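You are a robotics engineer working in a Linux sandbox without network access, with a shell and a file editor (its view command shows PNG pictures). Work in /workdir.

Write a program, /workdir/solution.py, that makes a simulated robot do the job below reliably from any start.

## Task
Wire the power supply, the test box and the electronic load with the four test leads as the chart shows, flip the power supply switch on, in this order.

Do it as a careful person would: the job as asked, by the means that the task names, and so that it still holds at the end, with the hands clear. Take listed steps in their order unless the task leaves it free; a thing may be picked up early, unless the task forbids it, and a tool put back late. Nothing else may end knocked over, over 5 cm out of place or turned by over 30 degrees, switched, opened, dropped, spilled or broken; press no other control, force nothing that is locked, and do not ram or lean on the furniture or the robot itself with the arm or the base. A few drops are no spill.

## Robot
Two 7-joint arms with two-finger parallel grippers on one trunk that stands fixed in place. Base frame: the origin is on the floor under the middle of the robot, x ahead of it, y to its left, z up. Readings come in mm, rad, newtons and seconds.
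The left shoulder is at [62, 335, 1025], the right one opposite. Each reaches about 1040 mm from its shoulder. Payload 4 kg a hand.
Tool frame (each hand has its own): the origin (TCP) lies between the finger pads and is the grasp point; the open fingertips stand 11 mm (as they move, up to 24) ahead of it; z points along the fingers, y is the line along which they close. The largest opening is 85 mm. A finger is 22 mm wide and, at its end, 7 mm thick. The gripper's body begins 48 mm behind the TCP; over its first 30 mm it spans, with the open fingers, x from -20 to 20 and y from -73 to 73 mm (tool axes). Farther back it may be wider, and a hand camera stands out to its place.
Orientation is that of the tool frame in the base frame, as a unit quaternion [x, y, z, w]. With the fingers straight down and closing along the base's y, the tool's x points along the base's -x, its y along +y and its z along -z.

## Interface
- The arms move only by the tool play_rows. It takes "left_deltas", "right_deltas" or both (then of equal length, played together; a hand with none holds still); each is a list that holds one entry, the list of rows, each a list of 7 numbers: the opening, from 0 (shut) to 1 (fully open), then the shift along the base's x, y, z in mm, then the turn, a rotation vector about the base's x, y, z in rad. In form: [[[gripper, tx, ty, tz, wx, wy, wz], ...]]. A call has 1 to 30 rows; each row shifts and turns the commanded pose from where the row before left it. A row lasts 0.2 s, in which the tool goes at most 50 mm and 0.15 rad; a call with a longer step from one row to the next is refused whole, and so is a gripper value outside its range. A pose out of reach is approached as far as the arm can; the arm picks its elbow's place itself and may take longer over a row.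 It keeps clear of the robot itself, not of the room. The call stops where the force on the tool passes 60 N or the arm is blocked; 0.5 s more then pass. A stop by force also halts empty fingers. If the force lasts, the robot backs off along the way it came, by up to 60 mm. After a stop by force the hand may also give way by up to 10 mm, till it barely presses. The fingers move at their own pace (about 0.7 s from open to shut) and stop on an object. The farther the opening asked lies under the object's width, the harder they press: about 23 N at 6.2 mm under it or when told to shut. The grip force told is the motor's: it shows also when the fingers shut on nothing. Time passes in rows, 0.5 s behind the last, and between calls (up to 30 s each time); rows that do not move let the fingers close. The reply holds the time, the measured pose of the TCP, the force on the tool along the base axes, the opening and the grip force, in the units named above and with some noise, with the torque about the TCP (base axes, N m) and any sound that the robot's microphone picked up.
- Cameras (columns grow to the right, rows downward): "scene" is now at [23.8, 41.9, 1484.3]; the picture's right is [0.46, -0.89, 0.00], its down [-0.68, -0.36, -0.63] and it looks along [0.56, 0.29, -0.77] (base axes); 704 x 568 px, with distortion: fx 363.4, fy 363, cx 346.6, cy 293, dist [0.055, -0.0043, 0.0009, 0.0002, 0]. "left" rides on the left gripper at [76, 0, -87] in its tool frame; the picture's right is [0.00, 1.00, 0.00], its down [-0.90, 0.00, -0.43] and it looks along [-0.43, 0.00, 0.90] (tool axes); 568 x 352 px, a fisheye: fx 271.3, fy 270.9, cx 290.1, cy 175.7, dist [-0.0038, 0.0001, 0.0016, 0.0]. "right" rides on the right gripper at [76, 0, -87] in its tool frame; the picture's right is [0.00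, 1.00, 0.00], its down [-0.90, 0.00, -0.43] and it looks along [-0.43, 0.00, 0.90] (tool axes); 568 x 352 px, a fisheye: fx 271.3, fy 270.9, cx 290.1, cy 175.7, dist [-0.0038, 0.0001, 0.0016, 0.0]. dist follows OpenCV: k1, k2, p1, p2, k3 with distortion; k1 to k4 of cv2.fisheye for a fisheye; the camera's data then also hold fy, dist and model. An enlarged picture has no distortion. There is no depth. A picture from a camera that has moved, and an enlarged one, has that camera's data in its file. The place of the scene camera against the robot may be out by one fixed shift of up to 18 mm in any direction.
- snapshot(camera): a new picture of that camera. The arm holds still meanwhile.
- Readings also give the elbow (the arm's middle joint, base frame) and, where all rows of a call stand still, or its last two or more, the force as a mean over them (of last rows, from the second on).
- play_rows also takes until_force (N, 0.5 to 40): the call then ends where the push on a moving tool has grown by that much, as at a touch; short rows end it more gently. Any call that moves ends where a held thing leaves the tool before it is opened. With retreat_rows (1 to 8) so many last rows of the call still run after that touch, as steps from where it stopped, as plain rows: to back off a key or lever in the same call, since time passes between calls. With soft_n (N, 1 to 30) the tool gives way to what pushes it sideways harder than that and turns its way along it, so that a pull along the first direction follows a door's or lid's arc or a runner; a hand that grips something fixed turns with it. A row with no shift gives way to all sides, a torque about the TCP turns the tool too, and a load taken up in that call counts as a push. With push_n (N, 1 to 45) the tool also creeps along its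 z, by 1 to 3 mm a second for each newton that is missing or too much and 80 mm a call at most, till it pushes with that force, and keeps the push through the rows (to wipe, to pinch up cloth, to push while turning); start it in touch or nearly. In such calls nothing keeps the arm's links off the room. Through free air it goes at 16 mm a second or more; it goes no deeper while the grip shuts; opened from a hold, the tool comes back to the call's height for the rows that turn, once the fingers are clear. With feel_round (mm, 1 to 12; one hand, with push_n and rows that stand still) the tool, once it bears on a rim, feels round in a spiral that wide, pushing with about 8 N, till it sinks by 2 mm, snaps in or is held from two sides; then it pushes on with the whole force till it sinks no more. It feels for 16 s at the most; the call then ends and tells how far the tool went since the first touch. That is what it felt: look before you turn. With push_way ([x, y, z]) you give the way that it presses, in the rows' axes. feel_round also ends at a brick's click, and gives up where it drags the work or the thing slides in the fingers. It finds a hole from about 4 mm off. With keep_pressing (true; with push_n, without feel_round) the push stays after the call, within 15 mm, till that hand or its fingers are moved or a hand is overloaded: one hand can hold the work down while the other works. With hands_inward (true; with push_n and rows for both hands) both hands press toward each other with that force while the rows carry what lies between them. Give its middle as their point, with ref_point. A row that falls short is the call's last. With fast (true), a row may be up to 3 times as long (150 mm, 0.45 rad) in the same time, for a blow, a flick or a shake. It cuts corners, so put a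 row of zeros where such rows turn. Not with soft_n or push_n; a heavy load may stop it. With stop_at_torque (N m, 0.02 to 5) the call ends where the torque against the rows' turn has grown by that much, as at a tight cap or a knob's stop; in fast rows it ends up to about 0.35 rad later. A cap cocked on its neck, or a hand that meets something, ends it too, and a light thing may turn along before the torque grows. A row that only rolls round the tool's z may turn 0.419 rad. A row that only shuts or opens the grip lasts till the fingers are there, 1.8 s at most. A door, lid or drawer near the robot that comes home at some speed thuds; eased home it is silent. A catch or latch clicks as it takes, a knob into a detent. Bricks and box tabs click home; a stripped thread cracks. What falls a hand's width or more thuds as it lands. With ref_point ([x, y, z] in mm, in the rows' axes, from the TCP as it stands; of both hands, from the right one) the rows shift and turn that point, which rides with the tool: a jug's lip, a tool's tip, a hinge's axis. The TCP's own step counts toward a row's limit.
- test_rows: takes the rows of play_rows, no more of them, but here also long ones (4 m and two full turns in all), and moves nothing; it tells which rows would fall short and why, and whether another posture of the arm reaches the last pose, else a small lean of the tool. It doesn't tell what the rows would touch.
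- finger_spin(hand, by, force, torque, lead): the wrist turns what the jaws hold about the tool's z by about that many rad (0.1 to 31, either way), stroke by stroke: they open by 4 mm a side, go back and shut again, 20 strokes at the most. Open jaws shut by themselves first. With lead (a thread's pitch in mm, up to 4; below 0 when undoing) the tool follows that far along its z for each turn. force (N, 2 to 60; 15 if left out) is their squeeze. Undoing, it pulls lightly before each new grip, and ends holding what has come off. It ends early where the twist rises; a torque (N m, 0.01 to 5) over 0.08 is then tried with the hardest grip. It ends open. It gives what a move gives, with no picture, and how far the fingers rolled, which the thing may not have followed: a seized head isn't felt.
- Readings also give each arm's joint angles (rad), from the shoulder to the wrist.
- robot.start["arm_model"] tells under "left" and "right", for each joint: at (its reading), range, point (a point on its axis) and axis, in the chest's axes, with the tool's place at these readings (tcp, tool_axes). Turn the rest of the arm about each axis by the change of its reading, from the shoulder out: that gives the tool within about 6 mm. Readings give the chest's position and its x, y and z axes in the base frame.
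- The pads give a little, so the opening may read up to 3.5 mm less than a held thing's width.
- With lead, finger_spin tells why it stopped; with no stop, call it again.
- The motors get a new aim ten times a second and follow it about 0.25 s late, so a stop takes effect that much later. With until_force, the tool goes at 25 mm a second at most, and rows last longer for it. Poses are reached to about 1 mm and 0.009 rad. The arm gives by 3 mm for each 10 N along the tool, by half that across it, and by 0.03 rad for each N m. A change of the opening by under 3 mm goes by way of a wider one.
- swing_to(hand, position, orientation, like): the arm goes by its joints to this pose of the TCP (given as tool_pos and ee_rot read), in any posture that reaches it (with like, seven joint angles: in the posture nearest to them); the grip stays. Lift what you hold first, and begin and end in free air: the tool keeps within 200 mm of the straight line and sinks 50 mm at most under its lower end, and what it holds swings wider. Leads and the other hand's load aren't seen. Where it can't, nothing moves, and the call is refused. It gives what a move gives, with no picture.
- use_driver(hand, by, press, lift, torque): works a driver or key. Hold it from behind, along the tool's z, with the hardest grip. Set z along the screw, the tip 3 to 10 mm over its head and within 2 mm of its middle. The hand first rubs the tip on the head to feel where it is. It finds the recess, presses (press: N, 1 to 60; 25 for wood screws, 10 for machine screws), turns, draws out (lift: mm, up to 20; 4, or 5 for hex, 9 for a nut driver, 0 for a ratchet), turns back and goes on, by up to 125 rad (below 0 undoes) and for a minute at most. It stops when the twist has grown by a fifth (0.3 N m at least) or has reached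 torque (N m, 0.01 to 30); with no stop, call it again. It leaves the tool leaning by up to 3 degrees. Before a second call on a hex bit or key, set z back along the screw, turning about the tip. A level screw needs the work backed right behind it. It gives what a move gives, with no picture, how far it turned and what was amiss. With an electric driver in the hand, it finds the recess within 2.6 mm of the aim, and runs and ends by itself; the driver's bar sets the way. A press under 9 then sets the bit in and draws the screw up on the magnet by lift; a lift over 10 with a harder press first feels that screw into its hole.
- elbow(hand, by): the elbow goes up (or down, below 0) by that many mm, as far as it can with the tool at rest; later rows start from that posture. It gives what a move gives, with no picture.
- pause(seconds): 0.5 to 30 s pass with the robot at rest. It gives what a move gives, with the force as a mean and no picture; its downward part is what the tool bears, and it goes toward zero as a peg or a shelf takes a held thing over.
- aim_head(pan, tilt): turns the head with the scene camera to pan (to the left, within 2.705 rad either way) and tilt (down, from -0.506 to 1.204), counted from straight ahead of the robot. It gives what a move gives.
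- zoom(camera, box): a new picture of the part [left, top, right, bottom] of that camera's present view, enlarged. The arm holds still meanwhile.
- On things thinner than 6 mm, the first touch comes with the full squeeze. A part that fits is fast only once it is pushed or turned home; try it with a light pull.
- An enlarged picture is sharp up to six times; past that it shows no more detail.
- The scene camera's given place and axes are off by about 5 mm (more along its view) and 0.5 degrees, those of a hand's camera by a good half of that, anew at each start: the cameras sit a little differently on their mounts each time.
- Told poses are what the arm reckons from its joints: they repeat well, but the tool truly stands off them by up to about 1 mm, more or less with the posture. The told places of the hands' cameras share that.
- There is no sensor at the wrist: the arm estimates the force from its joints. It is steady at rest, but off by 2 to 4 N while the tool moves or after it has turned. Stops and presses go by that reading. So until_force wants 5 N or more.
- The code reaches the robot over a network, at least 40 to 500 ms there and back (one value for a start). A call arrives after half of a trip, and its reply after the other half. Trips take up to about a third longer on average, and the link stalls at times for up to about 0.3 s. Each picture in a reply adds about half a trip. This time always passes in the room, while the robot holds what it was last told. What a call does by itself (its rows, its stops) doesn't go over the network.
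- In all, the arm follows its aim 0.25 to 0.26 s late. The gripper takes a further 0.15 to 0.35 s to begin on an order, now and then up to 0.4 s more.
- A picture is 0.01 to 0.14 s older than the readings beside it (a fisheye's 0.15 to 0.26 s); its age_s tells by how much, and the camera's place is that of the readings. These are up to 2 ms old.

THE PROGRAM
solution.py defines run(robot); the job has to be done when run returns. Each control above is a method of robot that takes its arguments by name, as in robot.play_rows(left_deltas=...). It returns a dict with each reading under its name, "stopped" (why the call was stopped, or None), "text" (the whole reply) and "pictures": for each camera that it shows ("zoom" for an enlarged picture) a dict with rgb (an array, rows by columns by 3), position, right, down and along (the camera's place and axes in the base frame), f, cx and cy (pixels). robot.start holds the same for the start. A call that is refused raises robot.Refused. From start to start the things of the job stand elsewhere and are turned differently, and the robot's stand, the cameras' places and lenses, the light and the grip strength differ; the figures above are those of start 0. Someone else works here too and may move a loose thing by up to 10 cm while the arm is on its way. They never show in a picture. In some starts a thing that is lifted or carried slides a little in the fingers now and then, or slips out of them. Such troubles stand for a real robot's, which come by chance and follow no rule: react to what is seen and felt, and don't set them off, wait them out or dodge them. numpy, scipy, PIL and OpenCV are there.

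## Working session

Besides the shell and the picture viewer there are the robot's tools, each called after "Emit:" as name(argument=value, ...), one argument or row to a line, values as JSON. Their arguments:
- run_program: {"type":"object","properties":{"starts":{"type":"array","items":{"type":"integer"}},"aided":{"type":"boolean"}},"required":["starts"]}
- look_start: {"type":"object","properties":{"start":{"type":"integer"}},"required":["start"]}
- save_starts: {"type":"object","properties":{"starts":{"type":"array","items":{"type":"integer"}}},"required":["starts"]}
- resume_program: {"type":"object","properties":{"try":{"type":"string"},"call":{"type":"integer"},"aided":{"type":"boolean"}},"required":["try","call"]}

Start 0 reads:
time: 0.0
left_tool_pos: [409.6, 426.9, 1119.6]
left_ee_rot: [0.0, 1.0, 0.0, 0.001]
left_force: [0.0, 0.0, 0.0]
left_ft_torque: [0.0, 0.0, 0.0]
left_grip_width: 85.2
left_grasp_force: 0.1
left_joint angles: [0.438, 0.129, 0.836, 1.522, -0.096, 1.532, -2.745]
left_elbow: [117.0, 311.9, 1441.0]
right_tool_pos: [371.7, 60.2, 1024.8]
right_ee_rot: [0.0, 1.0, 0.001, 0.002]
right_force: [0.0, 0.0, 0.0]
right_ft_torque: [0.0, 0.0, 0.0]
right_grip_width: 85.2
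right_grasp_force: 0.1
right_joint angles: [0.901, 0.471, 0.01, 1.309, -0.003, 1.358, 2.25]
right_elbow: [183.1, -183.9, 1399.9]
chest position: [0.2, 0.0, 1024.7]
chest axes: [[1.0, 0.0, 0.0], [0.0, 1.0, 0.0], [0.0, 0.0, 1.0]]
head pan, tilt: [0.483, 0.885]
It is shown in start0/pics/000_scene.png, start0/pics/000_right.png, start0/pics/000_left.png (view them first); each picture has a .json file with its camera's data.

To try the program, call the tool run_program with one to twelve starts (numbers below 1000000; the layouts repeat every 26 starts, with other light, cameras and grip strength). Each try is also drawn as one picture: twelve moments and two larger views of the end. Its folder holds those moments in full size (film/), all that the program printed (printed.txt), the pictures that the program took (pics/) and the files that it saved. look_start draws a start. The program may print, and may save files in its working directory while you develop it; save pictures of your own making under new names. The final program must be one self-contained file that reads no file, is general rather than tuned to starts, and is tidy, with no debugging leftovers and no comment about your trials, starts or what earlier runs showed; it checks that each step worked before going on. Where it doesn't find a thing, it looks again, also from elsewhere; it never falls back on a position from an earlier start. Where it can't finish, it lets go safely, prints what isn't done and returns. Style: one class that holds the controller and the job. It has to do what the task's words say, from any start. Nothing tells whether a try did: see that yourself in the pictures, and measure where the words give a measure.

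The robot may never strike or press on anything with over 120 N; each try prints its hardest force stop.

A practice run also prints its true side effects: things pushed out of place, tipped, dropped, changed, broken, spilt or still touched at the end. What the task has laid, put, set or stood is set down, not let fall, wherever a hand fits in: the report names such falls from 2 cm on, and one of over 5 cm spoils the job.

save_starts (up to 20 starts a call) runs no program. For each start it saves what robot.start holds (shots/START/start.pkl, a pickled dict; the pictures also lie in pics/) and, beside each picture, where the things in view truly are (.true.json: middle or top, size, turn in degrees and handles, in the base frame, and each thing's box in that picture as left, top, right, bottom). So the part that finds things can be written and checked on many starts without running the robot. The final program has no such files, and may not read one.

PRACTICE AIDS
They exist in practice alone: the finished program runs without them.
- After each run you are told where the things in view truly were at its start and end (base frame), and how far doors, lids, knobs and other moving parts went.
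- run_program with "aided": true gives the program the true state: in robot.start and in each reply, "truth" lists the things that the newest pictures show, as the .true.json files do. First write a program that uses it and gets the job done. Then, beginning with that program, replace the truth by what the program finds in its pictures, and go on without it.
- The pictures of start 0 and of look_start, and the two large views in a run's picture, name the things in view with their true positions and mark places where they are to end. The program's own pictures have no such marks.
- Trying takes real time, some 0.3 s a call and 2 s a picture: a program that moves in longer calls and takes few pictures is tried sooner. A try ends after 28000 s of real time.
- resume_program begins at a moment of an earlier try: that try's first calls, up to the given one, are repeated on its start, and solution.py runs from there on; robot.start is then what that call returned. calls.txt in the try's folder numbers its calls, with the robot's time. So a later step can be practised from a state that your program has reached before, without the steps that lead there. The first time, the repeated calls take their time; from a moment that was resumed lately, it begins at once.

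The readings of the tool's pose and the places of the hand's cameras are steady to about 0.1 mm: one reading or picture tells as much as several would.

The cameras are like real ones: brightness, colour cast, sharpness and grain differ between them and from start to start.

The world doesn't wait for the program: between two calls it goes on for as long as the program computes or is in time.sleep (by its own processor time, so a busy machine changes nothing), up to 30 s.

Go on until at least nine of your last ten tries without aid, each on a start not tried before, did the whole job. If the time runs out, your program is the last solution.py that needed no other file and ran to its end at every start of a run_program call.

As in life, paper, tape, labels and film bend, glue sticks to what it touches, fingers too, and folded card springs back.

```bash
cd /workdir; ls -laR . | head -50; cat start0/pics/*.json; nproc; free -g; python3 -c "import numpy, scipy, cv2, PIL; print(numpy.__version__, scipy.__version__, cv2.__version__, PIL.__version__)"; python3 --version
```

```text
.:
total 16
drwxr-xr-x  4 agent agent 4096 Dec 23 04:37 .
drwxr-xr-x 22 root  root  4096 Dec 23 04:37 ..
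drwxr-xr-x  2 agent agent 4096 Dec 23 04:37 pics
drwxr-xr-x  3 agent agent 4096 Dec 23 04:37 start0

./pics:
total 8
drwxr-xr-x 2 agent agent 4096 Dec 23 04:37 .
drwxr-xr-x 4 agent agent 4096 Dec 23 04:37 ..

./start0:
total 12
drwxr-xr-x 3 agent agent 4096 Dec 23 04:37 .
drwxr-xr-x 4 agent agent 4096 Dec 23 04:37 ..
drwxr-xr-x 2 agent agent 4096 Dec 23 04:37 pics

./start0/pics:
total 1164
drwxr-xr-x 2 agent agent   4096 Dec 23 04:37 .
drwxr-xr-x 3 agent agent   4096 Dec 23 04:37 ..
-rw-r--r-- 1 agent agent    266 Jan  1  1970 000_left.json
-rw-r--r-- 1 agent agent 305581 Jan  1  1970 000_left.png
-rw-r--r-- 1 agent agent    265 Jan  1  1970 000_right.json
-rw-r--r-- 1 agent agent 278306 Jan  1  1970 000_right.png
-rw-r--r-- 1 agent agent    270 Jan  1  1970 000_scene.json
-rw-r--r-- 1 agent agent 584431 Jan  1  1970 000_scene.png
{"position": [332.9, 426.6, 1205.1], "right": [0.0009, 1.0, 0.0007], "down": [0.9024, -0.0011, 0.4308], "along": [0.4309, 0.0003, -0.9024], "f": 271.3, "cx": 290.1, "cy": 175.7, "fy": 270.9, "dist": [-0.0038, 0.0001, 0.0016, 0.0], "model": "fisheye", "age_s": 0.217}{"position": [295.5, 60.5, 1112.1], "right": [0.0012, 1.0, 0.0026], "down": [0.9017, -0.0022, 0.4323], "along": [0.4323, 0.0017, -0.9017], "f": 271.3, "cx": 290.1, "cy": 175.7, "fy": 270.9, "dist": [-0.0038, 0.0001, 0.0016, 0.0], "model": "fisheye", "age_s": 0.229}{"position": [23.8, 41.9, 1484.3], "right": [0.4646, -0.8855, 0.0], "down": [-0.6848, -0.3593, -0.634], "along": [0.5615, 0.2946, -0.7733], "f": 363.4, "cx": 346.6, "cy": 293.0, "fy": 363.0, "dist": [0.055, -0.0043, 0.0009, 0.0002, 0], "model": "radial", "age_s": 0.109}2
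               total        used        free      shared  buff/cache   available
Mem:               3           0           3           0           0           3
Swap:              0           0           0
2.3.5 1.16.1 4.12.0 12.3.0
Python 3.13.15
```

View /workdir/start0/pics/000_scene.png

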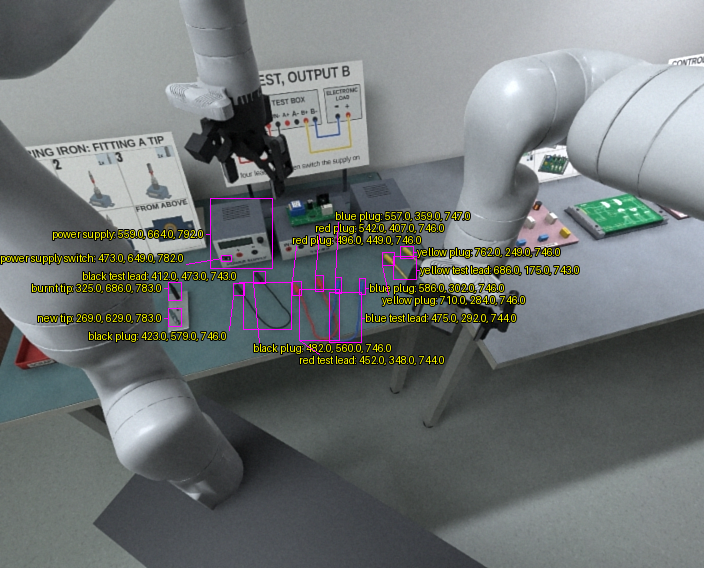

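View /workdir/start0/pics/000_right.png

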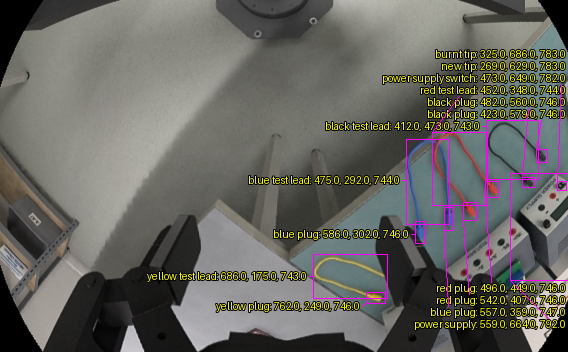

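View /workdir/start0/pics/000_left.png

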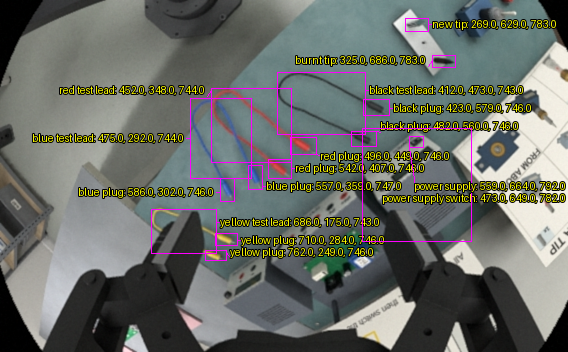

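Emit:
save_starts(
  starts=[0,1,2,3,4,5,6,7,8,9,10,11,12],
)

```text
shots/0: start.pkl, pics/000_scene.true.json, pics/000_right.true.json, pics/000_left.true.json
shots/1: start.pkl, pics/000_scene.true.json, pics/000_right.true.json, pics/000_left.true.json
shots/2: start.pkl, pics/000_scene.true.json, pics/000_right.true.json, pics/000_left.true.json
shots/3: start.pkl, pics/000_scene.true.json, pics/000_right.true.json, pics/000_left.true.json
shots/4: start.pkl, pics/000_scene.true.json, pics/000_right.true.json, pics/000_left.true.json
shots/5: start.pkl, pics/000_scene.true.json, pics/000_right.true.json, pics/000_left.true.json
shots/6: start.pkl, pics/000_scene.true.json, pics/000_right.true.json, pics/000_left.true.json
shots/7: start.pkl, pics/000_scene.true.json, pics/000_right.true.json, pics/000_left.true.json
shots/8: start.pkl, pics/000_scene.true.json, pics/000_right.true.json, pics/000_left.true.json
shots/9: start.pkl, pics/000_scene.true.json, pics/000_right.true.json, pics/000_left.true.json
shots/10: start.pkl, pics/000_scene.true.json, pics/000_right.true.json, pics/000_left.true.json
shots/11: start.pkl, pics/000_scene.true.json, pics/000_right.true.json, pics/000_left.true.json
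shots/12: start.pkl, pics/000_scene.true.json, pics/000_right.true.json, pics/000_left.true.json
```

Emit:
look_start(
  start=1,
)

```text
time: 0.0
left_tool_pos: [550.0, 368.7, 1011.9]
left_ee_rot: [0.0, 1.0, 0.0, 0.0]
left_force: [0.0, 0.0, 0.0]
left_ft_torque: [0.0, 0.0, 0.0]
left_grip_width: 85.1
left_grasp_force: 0.1
left_joint angles: [0.469, 0.576, 0.951, 1.391, -0.466, 1.408, -2.665]
left_elbow: [272.1, 232.0, 1374.9]
right_tool_pos: [448.4, -102.1, 1083.3]
right_ee_rot: [-0.001, 1.0, 0.0, 0.0]
right_force: [0.0, 0.0, 0.0]
right_ft_torque: [0.0, 0.0, 0.0]
right_grip_width: 85.1
right_grasp_force: 0.1
right_joint angles: [0.234, 0.368, -0.447, 1.321, 0.157, 1.487, 2.475]
right_elbow: [205.9, -300.9, 1418.1]
chest position: [-0.1, -0.1, 1024.8]
chest axes: [[1.0, 0.0004, 0.0], [-0.0004, 1.0, 0.0], [0.0, 0.0, 1.0]]
head pan, tilt: [-0.04, 0.981]
pictures: runs/002_start1/pics/000_scene.png, runs/002_start1/pics/000_right.png, runs/002_start1/pics/000_left.png
```

Emit:
save_starts(
  starts=[13,14,15,16,17,18,19,20,21,22,23,24,25],
)

```text
shots/13: start.pkl, pics/000_scene.true.json, pics/000_right.true.json, pics/000_left.true.json
shots/14: start.pkl, pics/000_scene.true.json, pics/000_right.true.json, pics/000_left.true.json
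shots/15: start.pkl, pics/000_scene.true.json, pics/000_right.true.json, pics/000_left.true.json
shots/16: start.pkl, pics/000_scene.true.json, pics/000_right.true.json, pics/000_left.true.json
shots/17: start.pkl, pics/000_scene.true.json, pics/000_right.true.json, pics/000_left.true.json
shots/18: start.pkl, pics/000_scene.true.json, pics/000_right.true.json, pics/000_left.true.json
shots/19: start.pkl, pics/000_scene.true.json, pics/000_right.true.json, pics/000_left.true.json
shots/20: start.pkl, pics/000_scene.true.json, pics/000_right.true.json, pics/000_left.true.json
shots/21: start.pkl, pics/000_scene.true.json, pics/000_right.true.json, pics/000_left.true.json
shots/22: start.pkl, pics/000_scene.true.json, pics/000_right.true.json, pics/000_left.true.json
shots/23: start.pkl, pics/000_scene.true.json, pics/000_right.true.json, pics/000_left.true.json
shots/24: start.pkl, pics/000_scene.true.json, pics/000_right.true.json, pics/000_left.true.json
shots/25: start.pkl, pics/000_scene.true.json, pics/000_right.true.json, pics/000_left.true.json
```

```bash
cd /workdir; ls -R shots/0; cat shots/0/pics/000_scene.true.json; echo; cat shots/0/pics/000_left.true.json; python3 -c "
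import pickle
d=pickle.load(open('shots/0/start.pkl','rb'))
for k,v in d.items():
    if k=='pictures':
        for c,p in v.items(): print(c,{a:(b if a!='rgb' else b.shape) for a,b in p.items()})
    else: print(k,':',v)
"
```

```text
shots/0:
pics
start.pkl

shots/0/pics:
000_left.json
000_left.png
000_left.true.json
000_right.json
000_right.png
000_right.true.json
000_scene.json
000_scene.png
000_scene.true.json
{"time_s": 0.0, "things": [{"name": "black test lead", "centre": [412.0, 473.0, 743.0], "corners": [[370.0, 427.0, 742.0], [407.0, 408.0, 742.0], [472.0, 537.0, 746.0], [413.0, 556.0, 746.0]], "top_z": 746.0, "box": [243, 282, 291, 329]}, {"name": "black plug", "centre": [423.0, 579.0, 746.0], "size": [13.0, 13.0, 54.0], "yaw": -23.0, "tilt": 90, "foot_top_z": [740.0, 753.0], "box": [233, 283, 244, 295]}, {"name": "black plug", "centre": [482.0, 560.0, 746.0], "size": [13.0, 13.0, 54.0], "yaw": -23.0, "tilt": 90, "foot_top_z": [740.0, 753.0], "box": [253, 271, 265, 283]}, {"name": "red test lead", "centre": [452.0, 348.0, 744.0], "corners": [[395.0, 318.0, 745.0], [430.0, 292.0, 745.0], [525.0, 388.0, 746.0], [482.0, 428.0, 746.0]], "top_z": 746.0, "box": [299, 289, 339, 340]}, {"name": "red plug", "centre": [496.0, 449.0, 746.0], "size": [13.0, 13.0, 54.0], "yaw": -35.0, "tilt": 90, "foot_top_z": [740.0, 753.0], "box": [292, 281, 301, 295]}, {"name": "red plug", "centre": [542.0, 407.0, 746.0], "size": [13.0, 13.0, 54.0], "yaw": -42.0, "tilt": 90, "foot_top_z": [740.0, 753.0], "box": [315, 275, 323, 291]}, {"name": "blue test lead", "centre": [475.0, 292.0, 744.0], "corners": [[436.0, 249.0, 741.0], [562.0, 294.0, 746.0], [534.0, 350.0, 748.0], [413.0, 294.0, 742.0]], "top_z": 748.0, "box": [329, 292, 361, 342]}, {"name": "blue plug", "centre": [557.0, 359.0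, 747.0], "size": [13.0, 13.0, 54.0], "yaw": -68.0, "tilt": 88, "foot_top_z": [739.0, 755.0], "box": [335, 277, 341, 293]}, {"name": "blue plug", "centre": [586.0, 302.0, 746.0], "size": [13.0, 13.0, 54.0], "yaw": -69.0, "tilt": 90, "foot_top_z": [740.0, 753.0], "box": [359, 278, 365, 294]}, {"name": "yellow test lead", "centre": [686.0, 175.0, 743.0], "corners": [[640.0, 132.0, 742.0], [681.0, 111.0, 742.0], [750.0, 227.0, 746.0], [698.0, 262.0, 746.0]], "top_z": 746.0, "box": [393, 256, 416, 279]}, {"name": "yellow plug", "centre": [710.0, 284.0, 746.0], "size": [13.0, 13.0, 54.0], "yaw": -28.0, "tilt": 90, "foot_top_z": [740.0, 753.0], "box": [382, 252, 394, 265]}, {"name": "yellow plug", "centre": [762.0, 249.0, 746.0], "size": [13.0, 13.0, 54.0], "yaw": -28.0, "tilt": 90, "foot_top_z": [740.0, 753.0], "box": [400, 246, 413, 258]}, {"name": "power supply switch", "centre": [473.0, 649.0, 782.0], "handles": [[471.0, 648.0, 782.0]], "moves": "turns", "axis": [0.0, 0.0, 1.0], "pivot": [475.0, 650.0, 782.0], "now": -12.0, "shut_open": [-12.0, 12.0], "box": [221, 255, 231, 261]}, {"name": "new tip", "centre": [269.0, 629.0, 783.0], "size": [11.0, 11.0, 62.0], "yaw": -45.0, "tilt": 0, "foot_top_z": [752.0, 814.0], "box": [168, 308, 181, 326]}, {"name": "power supply", "centre": [559.0, 664.0, 792.0], "size": [136.0, 160.0, 104.0], "yaw": -46.0, "tilt": 0, "foot_top_z": [740.0, 844.0], "box": [210, 198, 272, 268]}, {"name": "burnt tip", "centre": [325.0, 686.0, 783.0], "size": [11.0, 11.0, 62.0], "yaw": -45.0, "tilt": 0, "foot_top_z": [752.0, 814.0], "box": [168, 282, 181, 300]}]}
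{"time_s": 0.0, "things": [{"name": "black test lead", "centre": [412.0, 473.0, 743.0], "corners": [[370.0, 427.0, 742.0], [407.0, 408.0, 742.0], [472.0, 537.0, 746.0], [413.0, 556.0, 746.0]], "top_z": 746.0, "box": [277, 72, 365, 134]}, {"name": "black plug", "centre": [423.0, 579.0, 746.0], "size": [13.0, 13.0, 54.0], "yaw": -23.0, "tilt": 90, "foot_top_z": [740.0, 753.0], "box": [363, 99, 389, 115]}, {"name": "black plug", "centre": [482.0, 560.0, 746.0], "size": [13.0, 13.0, 54.0], "yaw": -23.0, "tilt": 90, "foot_top_z": [740.0, 753.0], "box": [351, 131, 376, 146]}, {"name": "red test lead", "centre": [452.0, 348.0, 744.0], "corners": [[395.0, 318.0, 745.0], [430.0, 292.0, 745.0], [525.0, 388.0, 746.0], [482.0, 428.0, 746.0]], "top_z": 746.0, "box": [211, 88, 291, 162]}, {"name": "red plug", "centre": [496.0, 449.0, 746.0], "size": [13.0, 13.0, 54.0], "yaw": -35.0, "tilt": 90, "foot_top_z": [740.0, 753.0], "box": [290, 137, 316, 154]}, {"name": "red plug", "centre": [542.0, 407.0, 746.0], "size": [13.0, 13.0, 54.0], "yaw": -42.0, "tilt": 90, "foot_top_z": [740.0, 753.0], "box": [268, 159, 291, 178]}, {"name": "blue test lead", "centre": [475.0, 292.0, 744.0], "corners": [[436.0, 249.0, 741.0], [562.0, 294.0, 746.0], [534.0, 350.0, 748.0], [413.0, 294.0, 742.0]], "top_z": 748.0, "box": [190, 98, 251, 178]}, {"name": "blue plug", "centre": [557.0, 359.0, 747.0], "size": [13.0, 13.0, 54.0], "yaw": -68.0, "tilt": 88, "foot_top_z": [739.0, 755.0], "box": [248, 165, 262, 189]}, {"name": "blue plug", "centre": [586.0, 302.0, 746.0], "size": [13.0, 13.0, 54.0], "yaw": -69.0, "tilt": 90, "foot_top_z": [740.0, 753.0], "box": [220, 178, 234, 201]}, {"name": "yellow test lead", "centre": [686.0, 175.0, 743.0], "corners": [[640.0, 132.0, 742.0], [681.0, 111.0, 742.0], [750.0, 227.0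, 746.0], [698.0, 262.0, 746.0]], "top_z": 746.0, "box": [151, 209, 216, 253]}, {"name": "yellow plug", "centre": [710.0, 284.0, 746.0], "size": [13.0, 13.0, 54.0], "yaw": -28.0, "tilt": 90, "foot_top_z": [740.0, 753.0], "box": [215, 233, 237, 245]}, {"name": "yellow plug", "centre": [762.0, 249.0, 746.0], "size": [13.0, 13.0, 54.0], "yaw": -28.0, "tilt": 90, "foot_top_z": [740.0, 753.0], "box": [205, 250, 226, 260]}, {"name": "power supply switch", "centre": [473.0, 649.0, 782.0], "handles": [[471.0, 648.0, 782.0]], "moves": "turns", "axis": [0.0, 0.0, 1.0], "pivot": [475.0, 650.0, 782.0], "now": -12.0, "shut_open": [-12.0, 12.0], "box": [409, 136, 423, 147]}, {"name": "new tip", "centre": [269.0, 629.0, 783.0], "size": [11.0, 11.0, 62.0], "yaw": -45.0, "tilt": 0, "foot_top_z": [752.0, 814.0], "box": [405, 18, 428, 31]}, {"name": "power supply", "centre": [559.0, 664.0, 792.0], "size": [136.0, 160.0, 104.0], "yaw": -46.0, "tilt": 0, "foot_top_z": [740.0, 844.0], "box": [362, 128, 471, 241]}, {"name": "burnt tip", "centre": [325.0, 686.0, 783.0], "size": [11.0, 11.0, 62.0], "yaw": -45.0, "tilt": 0, "foot_top_z": [752.0, 814.0], "box": [432, 55, 455, 67]}]}stopped : None
text : time: 0.0
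left_tool_pos: [409.6, 426.9, 1119.6]
left_ee_rot: [0.0, 1.0, 0.0, 0.001]
left_force: [0.0, 0.0, 0.0]
left_ft_torque: [0.0, 0.0, 0.0]
left_grip_width: 85.2
left_grasp_force: 0.1
left_joint angles: [0.438, 0.129, 0.836, 1.522, -0.096, 1.532, -2.745]
left_elbow: [117.0, 311.9, 1441.0]
right_tool_pos: [371.7, 60.2, 1024.8]
right_ee_rot: [0.0, 1.0, 0.001, 0.002]
right_force: [0.0, 0.0, 0.0]
right_ft_torque: [0.0, 0.0, 0.0]
right_grip_width: 85.2
right_grasp_force: 0.1
right_joint angles: [0.901, 0.471, 0.01, 1.309, -0.003, 1.358, 2.25]
right_elbow: [183.1, -183.9, 1399.9]
chest position: [0.2, 0.0, 1024.7]
chest axes: [[1.0, 0.0, 0.0], [0.0, 1.0, 0.0], [0.0, 0.0, 1.0]]
head pan, tilt: [0.483, 0.885]
time : 0.0
left_tool_pos : [409.6, 426.9, 1119.6]
left_ee_rot : [0.0, 1.0, 0.0, 0.001]
left_force : [0.0, 0.0, 0.0]
left_ft_torque : [0.0, 0.0, 0.0]
left_grip_width : 85.2
left_grasp_force : 0.1
left_joint angles : [0.438, 0.129, 0.836, 1.522, -0.096, 1.532, -2.745]
left_elbow : [117.0, 311.9, 1441.0]
right_tool_pos : [371.7, 60.2, 1024.8]
right_ee_rot : [0.0, 1.0, 0.001, 0.002]
right_force : [0.0, 0.0, 0.0]
right_ft_torque : [0.0, 0.0, 0.0]
right_grip_width : 85.2
right_grasp_force : 0.1
right_joint angles : [0.901, 0.471, 0.01, 1.309, -0.003, 1.358, 2.25]
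right_elbow : [183.1, -183.9, 1399.9]
chest position : [0.2, 0.0, 1024.7]
chest axes : [[1.0, 0.0, 0.0], [0.0, 1.0, 0.0], [0.0, 0.0, 1.0]]
head pan, tilt : [0.483, 0.885]
scene {'position': array([  23.8,   41.9, 1484.3]), 'right': array([ 0.4646, -0.8855,  0.    ]), 'down': array([-0.6848, -0.3593, -0.634 ]), 'along': array([ 0.5615,  0.2946, -0.7733]), 'f': 363.4, 'cx': 346.6, 'cy': 293.0, 'fy': 363.0, 'dist': array([ 0.055 , -0.0043,  0.0009,  0.0002,  0.    ]), 'model': 'radial', 'age_s': 0.109, 'rgb': (568, 704, 3)}
right {'position': array([ 295.5,   60.5, 1112.1]), 'right': array([0.0012, 1.    , 0.0026]), 'down': array([ 0.9017, -0.0022,  0.4323]), 'along': array([ 0.4323,  0.0017, -0.9017]), 'f': 271.3, 'cx': 290.1, 'cy': 175.7, 'fy': 270.9, 'dist': array([-0.0038,  0.0001,  0.0016,  0.    ]), 'model': 'fisheye', 'age_s': 0.229, 'rgb': (352, 568, 3)}
left {'position': array([ 332.9,  426.6, 1205.1]), 'right': array([9.e-04, 1.e+00, 7.e-04]), 'down': array([ 0.9024, -0.0011,  0.4308]), 'along': array([ 4.309e-01,  3.000e-04, -9.024e-01]), 'f': 271.3, 'cx': 290.1, 'cy': 175.7, 'fy': 270.9, 'dist': array([-0.0038,  0.0001,  0.0016,  0.    ]), 'model': 'fisheye', 'age_s': 0.217, 'rgb': (352, 568, 3)}
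arm_model : {'left': {'at': [0.43878, 0.13003, 0.83584, 1.52105, -0.09652, 1.53188, -2.74505], 'range': [[-3.05433, 3.05433], [-2.19911, 2.19911], [-3.05433, 3.05433], [0.03491, 2.53073], [-3.05433, 3.05433], [-2.04204, 2.04204], [-3.05433, 3.05433]], 'point': [[60.0, 330.0, -128.4], [62.3, 334.9, 0.0], [89.7, 329.1, 208.6], [116.8, 311.6, 416.6], [311.3, 386.2, 408.2], [409.0, 426.9, 404.2], [409.3, 426.9, 236.7]], 'axis': [[0.0, 0.0, -1.0], [0.4248, 0.9053, 0.0], [0.1173, -0.0551, 0.9916], [-0.3812, 0.9195, 0.0962], [0.9217, 0.386, -0.0375], [-0.3863, 0.9224, -0.0001], [0.0014, 0.0005, -1.0]], 'slides': [False, False, False, False, False, False, False], 'tcp': [409.5, 426.9, 94.7], 'tool_axes': [[-1.0, 0.0, -0.0014], [0.0, 1.0, 0.0005], [0.0014, 0.0005, -1.0]]}, 'right': {'at': [0.90059, 0.47106, 0.00995, 1.30952, -0.00367, 1.35787, 2.2506], 'range': [[-3.05433, 3.05433], [-2.19911, 2.19911], [-3.05433, 3.05433], [0.03491, 2.53073], [-3.05433, 3.05433], [-2.04204, 2.04204], [-3.05433, 3.05433]], 'point': [[60.0, -330.0, -128.4], [64.2, -333.3, 0.0], [128.5, -262.5, 187.5], [182.9, -183.7, 374.9], [306.1, -21.1, 331.5], [371.1, 59.5, 309.5], [371.4, 60.0, 142.0]], 'axis': [[0.0, 0.0, 1.0], [-0.7837, 0.6212, 0.0], [-0.2819, -0.3556, -0.8911], [-0.7781, 0.6281, -0.0045], [-0.6151, -0.7605, 0.2081], [-0.7777, 0.6287, -0.001], [-0.0028, -0.0019, 1.0]], 'slides': [False, False, False, False, False, False, False], 'tcp': [371.8, 60.2, 0.0], 'tool_axes': [[-1.0, 0.0001, -0.0028], [0.0001, 1.0, 0.0019], [0.0028, 0.0019, -1.0]]}}
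```

View /workdir/runs/002_start1/pics/000_scene.png

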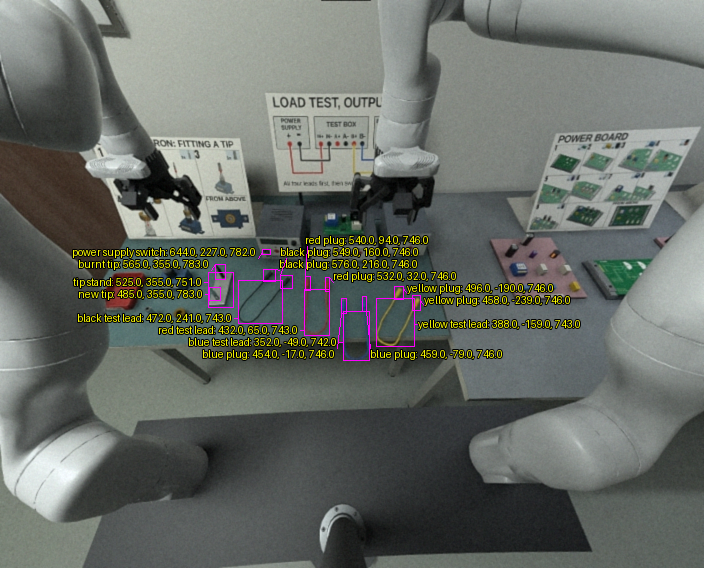

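```bash
cd /workdir; mkdir -p tmp; cat > tmp/mont.py <<'E'
import cv2, numpy as np, json
for part in range(3):
    ims=[]
    for s in range(part*9,min(26,part*9+9)):
        im=cv2.imread(f'shots/{s}/pics/000_scene.png')[20:400,120:600].copy()
        cv2.putText(im,str(s),(5,25),0,0.9,(0,255,255),2)
        ims.append(im)
    while len(ims)<9: ims.append(np.zeros_like(ims[0]))
    cv2.imwrite(f'tmp/m{part}.png',np.vstack([np.hstack(ims[i*3:i*3+3]) for i in range(3)]))
import pickle
for s in range(26):
    th={}
    for c in ['scene','left','right']:
        for t in json.load(open(f'shots/{s}/pics/000_{c}.true.json'))['things']:
            th[(t['name'],tuple(t['centre']))]=t
    d=pickle.load(open(f'shots/{s}/start.pkl','rb'))
    print(s,d['head pan, tilt'],d['left_tool_pos'],d['right_tool_pos'])
    for (n,c),t in th.items():
        if 'lead' in n or 'tip' in n: continue
        print('   ',n,c,t.get('yaw'),t.get('size') if 'plug' not in n else '',t.get('now',''))
E
python3 tmp/mont.py | head -150
```

```text
0 [0.483, 0.885] [409.6, 426.9, 1119.6] [371.7, 60.2, 1024.8]
    black plug (423.0, 579.0, 746.0) -23.0  
    black plug (482.0, 560.0, 746.0) -23.0  
    red plug (496.0, 449.0, 746.0) -35.0  
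    red plug (542.0, 407.0, 746.0) -42.0  
    blue plug (557.0, 359.0, 747.0) -68.0  
    blue plug (586.0, 302.0, 746.0) -69.0  
    yellow plug (710.0, 284.0, 746.0) -28.0  
    yellow plug (762.0, 249.0, 746.0) -28.0  
    power supply switch (473.0, 649.0, 782.0) None None -12.0
    power supply (559.0, 664.0, 792.0) -46.0 [136.0, 160.0, 104.0] 
1 [-0.04, 0.981] [550.0, 368.7, 1011.9] [448.4, -102.1, 1083.3]
    black plug (576.0, 216.0, 746.0) -121.0  
    black plug (549.0, 160.0, 746.0) -121.0  
    red plug (540.0, 94.0, 746.0) -90.0  
    red plug (532.0, 32.0, 746.0) -90.0  
    blue plug (454.0, -17.0, 746.0) -90.0  
    blue plug (459.0, -79.0, 746.0) -90.0  
    yellow plug (496.0, -190.0, 746.0) -122.0  
    yellow plug (458.0, -239.0, 746.0) -122.0  
    power supply switch (644.0, 227.0, 782.0) None None -12.0
2 [-0.138, 0.902] [421.4, 184.5, 1112.1] [434.3, -151.6, 1054.6]
    black plug (611.0, 164.0, 746.0) -92.0  
    black plug (616.0, 101.0, 746.0) -92.0  
    red plug (631.0, 18.0, 746.0) -106.0  
    red plug (606.0, -39.0, 746.0) -106.0  
    blue plug (615.0, -118.0, 746.0) -121.0  
    blue plug (586.0, -173.0, 746.0) -121.0  
    yellow plug (582.0, -248.0, 746.0) -89.0  
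    yellow plug (577.0, -310.0, 746.0) -89.0  
    power supply switch (698.0, 174.0, 782.0) None None -12.0
3 [0.105, 0.908] [425.7, 400.0, 1093.3] [530.6, -119.1, 1015.7]
    black plug (549.0, 307.0, 746.0) -114.0  
    black plug (529.0, 248.0, 746.0) -114.0  
    red plug (586.0, 201.0, 746.0) -104.0  
    red plug (563.0, 143.0, 746.0) -104.0  
    blue plug (552.0, 40.0, 746.0) -99.0  
    blue plug (546.0, -22.0, 746.0) -99.0  
    yellow plug (549.0, -99.0, 746.0) -93.0  
    yellow plug (540.0, -160.0, 746.0) -93.0  
    power supply switch (640.0, 317.0, 782.0) None None -12.0
    electronic load (706.0, -130.0, 792.0) -89.0 [136.0, 160.0, 104.0] 
4 [0.127, 0.791] [411.3, 206.3, 1099.4] [442.9, -123.7, 1059.2]
    black plug (587.0, 166.0, 746.0) -84.0  
    black plug (600.0, 105.0, 746.0) -84.0  
    red plug (638.0, 56.0, 746.0) -93.0  
    red plug (627.0, -5.0, 746.0) -93.0  
    blue plug (567.0, -68.0, 746.0) -59.0  
    blue plug (602.0, -119.0, 746.0) -59.0  
    yellow plug (576.0, -208.0, 746.0) -92.0  
    yellow plug (567.0, -269.0, 746.0) -92.0  
    power supply switch (676.0, 222.0, 782.0) None None -12.0
5 [-0.021, 0.906] [479.5, 255.5, 1026.6] [444.5, -119.1, 1119.2]
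    black plug (605.0, 170.0, 746.0) -107.0  
    black plug (593.0, 109.0, 746.0) -107.0  
    red plug (586.0, 44.0, 746.0) -90.0  
    red plug (578.0, -18.0, 746.0) -90.0  
    blue plug (553.0, -64.0, 746.0) -76.0  
    blue plug (571.0, -123.0, 746.0) -76.0  
    yellow plug (600.0, -216.0, 746.0) -83.0  
    yellow plug (601.0, -279.0, 746.0) -83.0  
    power supply switch (694.0, 229.0, 782.0) None None -12.0
6 [-0.213, 0.963] [478.8, 257.9, 1038.2] [514.2, -173.9, 1013.3]
    black plug (544.0, 163.0, 746.0) -82.0  
    black plug (559.0, 102.0, 746.0) -82.0  
    red plug (558.0, 27.0, 746.0) -107.0  
    red plug (532.0, -29.0, 746.0) -107.0  
    blue plug (581.0, -104.0, 746.0) -105.0  
    blue plug (569.0, -165.0, 746.0) -105.0  
    yellow plug (533.0, -206.0, 746.0) -79.0  
    yellow plug (539.0, -268.0, 746.0) -79.0  
    power supply switch (628.0, 170.0, 782.0) None None -12.0
7 [0.202, 0.96] [513.3, 462.4, 1030.9] [373.8, -43.0, 1060.3]
    black plug (517.0, 286.0, 746.0) -97.0  
    black plug (515.0, 223.0, 746.0) -97.0  
    red plug (527.0, 171.0, 746.0) -85.0  
    red plug (525.0, 108.0, 746.0) -85.0  
    blue plug (581.0, 35.0, 746.0) -104.0  
    blue plug (570.0, -26.0, 746.0) -104.0  
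    yellow plug (523.0, -83.0, 746.0) -54.0  
    yellow plug (554.0, -136.0, 746.0) -54.0  
    power supply switch (648.0, 324.0, 782.0) None None -12.0
8 [0.03, 0.853] [491.2, 232.0, 1013.0] [434.3, -153.0, 1080.1]
    black plug (624.0, 171.0, 746.0) -69.0  
    black plug (652.0, 115.0, 746.0) -69.0  
    red plug (590.0, 67.0, 746.0) -66.0  
    red plug (607.0, 7.0, 746.0) -66.0  
    blue plug (565.0, -60.0, 746.0) -91.0  
    blue plug (567.0, -122.0, 746.0) -91.0  
    yellow plug (569.0, -212.0, 746.0) -51.0  
    yellow plug (603.0, -264.0, 746.0) -51.0  
    power supply switch (711.0, 225.0, 782.0) None None -12.0
9 [0.031, 0.942] [468.4, 275.7, 1045.2] [448.3, -103.3, 1063.5]
    black plug (591.0, 191.0, 746.0) -81.0  
    black plug (602.0, 132.0, 747.0) -83.0  
    red plug (609.0, 45.0, 746.0) -124.0  
    red plug (565.0, 1.0, 746.0) -126.0  
    blue plug (577.0, -47.0, 746.0) -85.0  
    blue plug (586.0, -108.0, 746.0) -85.0  
    yellow plug (507.0, -151.0, 746.0) -81.0  
    yellow plug (511.0, -213.0, 746.0) -81.0  
    power supply switch (676.0, 217.0, 782.0) None None -12.0
10 [-0.099, 0.922] [421.0, 185.0, 1103.0] [482.7, -249.8, 1012.3]
    black plug (638.0, 129.0, 746.0) -74.0  
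    black plug (661.0, 71.0, 746.0) -75.0  
    red plug (628.0, -4.0, 746.0) -86.0  
    red plug (624.0, -66.0, 746.0) -86.0  
    blue plug (637.0, -184.0, 746.0) -94.0  
    blue plug (637.0, -247.0, 746.0) -94.0  
    yellow plug (654.0, -292.0, 746.0) -90.0  
    yellow plug (648.0, -354.0, 746.0) -90.0  
    power supply switch (728.0, 121.0, 782.0) None None -12.0
    electronic load (814.0, -322.0, 792.0) -90.0 [136.0, 160.0, 104.0] 
    sleeve nut (540.0, 350.0, 747.0) -90.0 [30.0, 30.0, 15.0] 
11 [-0.166, 0.974] [483.6, 246.8, 1042.2] [438.5, -136.9, 1064.8]
    black plug (565.0, 243.0, 746.0) -91.0  
    black plug (570.0, 181.0, 746.0) -91.0  
    red plug (571.0, 54.0, 746.0) -103.0  
    red plug (549.0, -5.0, 746.0) -103.0  
    blue plug (468.0, -33.0, 746.0) -90.0  
    blue plug (472.0, -95.0, 746.0) -90.0  
    yellow plug (503.0, -214.0, 746.0) -55.0  
    yellow plug (533.0, -269.0, 746.0) -55.0  
    power supply switch (628.0, 220.0, 782.0) None None -12.0
12 [-0.169, 0.927] [425.1, 174.0, 1081.4] [521.2, -151.9, 1033.4]
    black plug (562.0, 155.0, 746.0) -102.0  
    black plug (555.0, 93.0, 746.0) -102.0  
    red plug (631.0, 79.0, 746.0) -94.0  
    red plug (619.0, 17.0, 746.0) -94.0  
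    blue plug (578.0, -53.0, 746.0) -111.0  
    blue plug (559.0, -113.0, 746.0) -111.0  
    yellow plug (600.0, -182.0, 746.0) -81.0  
    yellow plug (604.0, -244.0, 746.0) -81.0  
    power supply switch (675.0, 220.0, 782.0) None None -12.0
    electronic load (750.0, -222.0, 792.0) -90.0 [136.0, 160.0, 104.0] 
    test box (755.0, -25.0, 801.0) -90.0 [216.0, 150.0, 122.0] 
13 [0.038, 0.915] [499.6, 378.8, 1022.2] [534.1, -99.0, 1020.1]
    black plug (593.0, 273.0, 746.0) -84.0  
    black plug (605.0, 212.0, 746.0) -84.0  
    red plug (625.0, 161.0, 746.0) -86.0  
    red plug (621.0, 99.0, 746.0) -86.0  
    blue plug (582.0, 25.0, 746.0) -62.0  
    blue plug (614.0, -29.0, 746.0) -62.0  
    yellow plug (542.0, -119.0, 747.0) -113.0  
    yellow plug (511.0, -170.0, 746.0) -121.0  
    power supply switch (693.0, 278.0, 782.0) None None -12.0
14 [-0.18, 0.929] [478.4, 258.3, 1051.4] [442.3, -126.3, 1051.9]
    black plug (614.0, 196.0, 746.0) -80.0  
    black plug (630.0, 136.0, 746.0) -80.0  
    red plug (602.0, 94.0, 746.0) -90.0  
```

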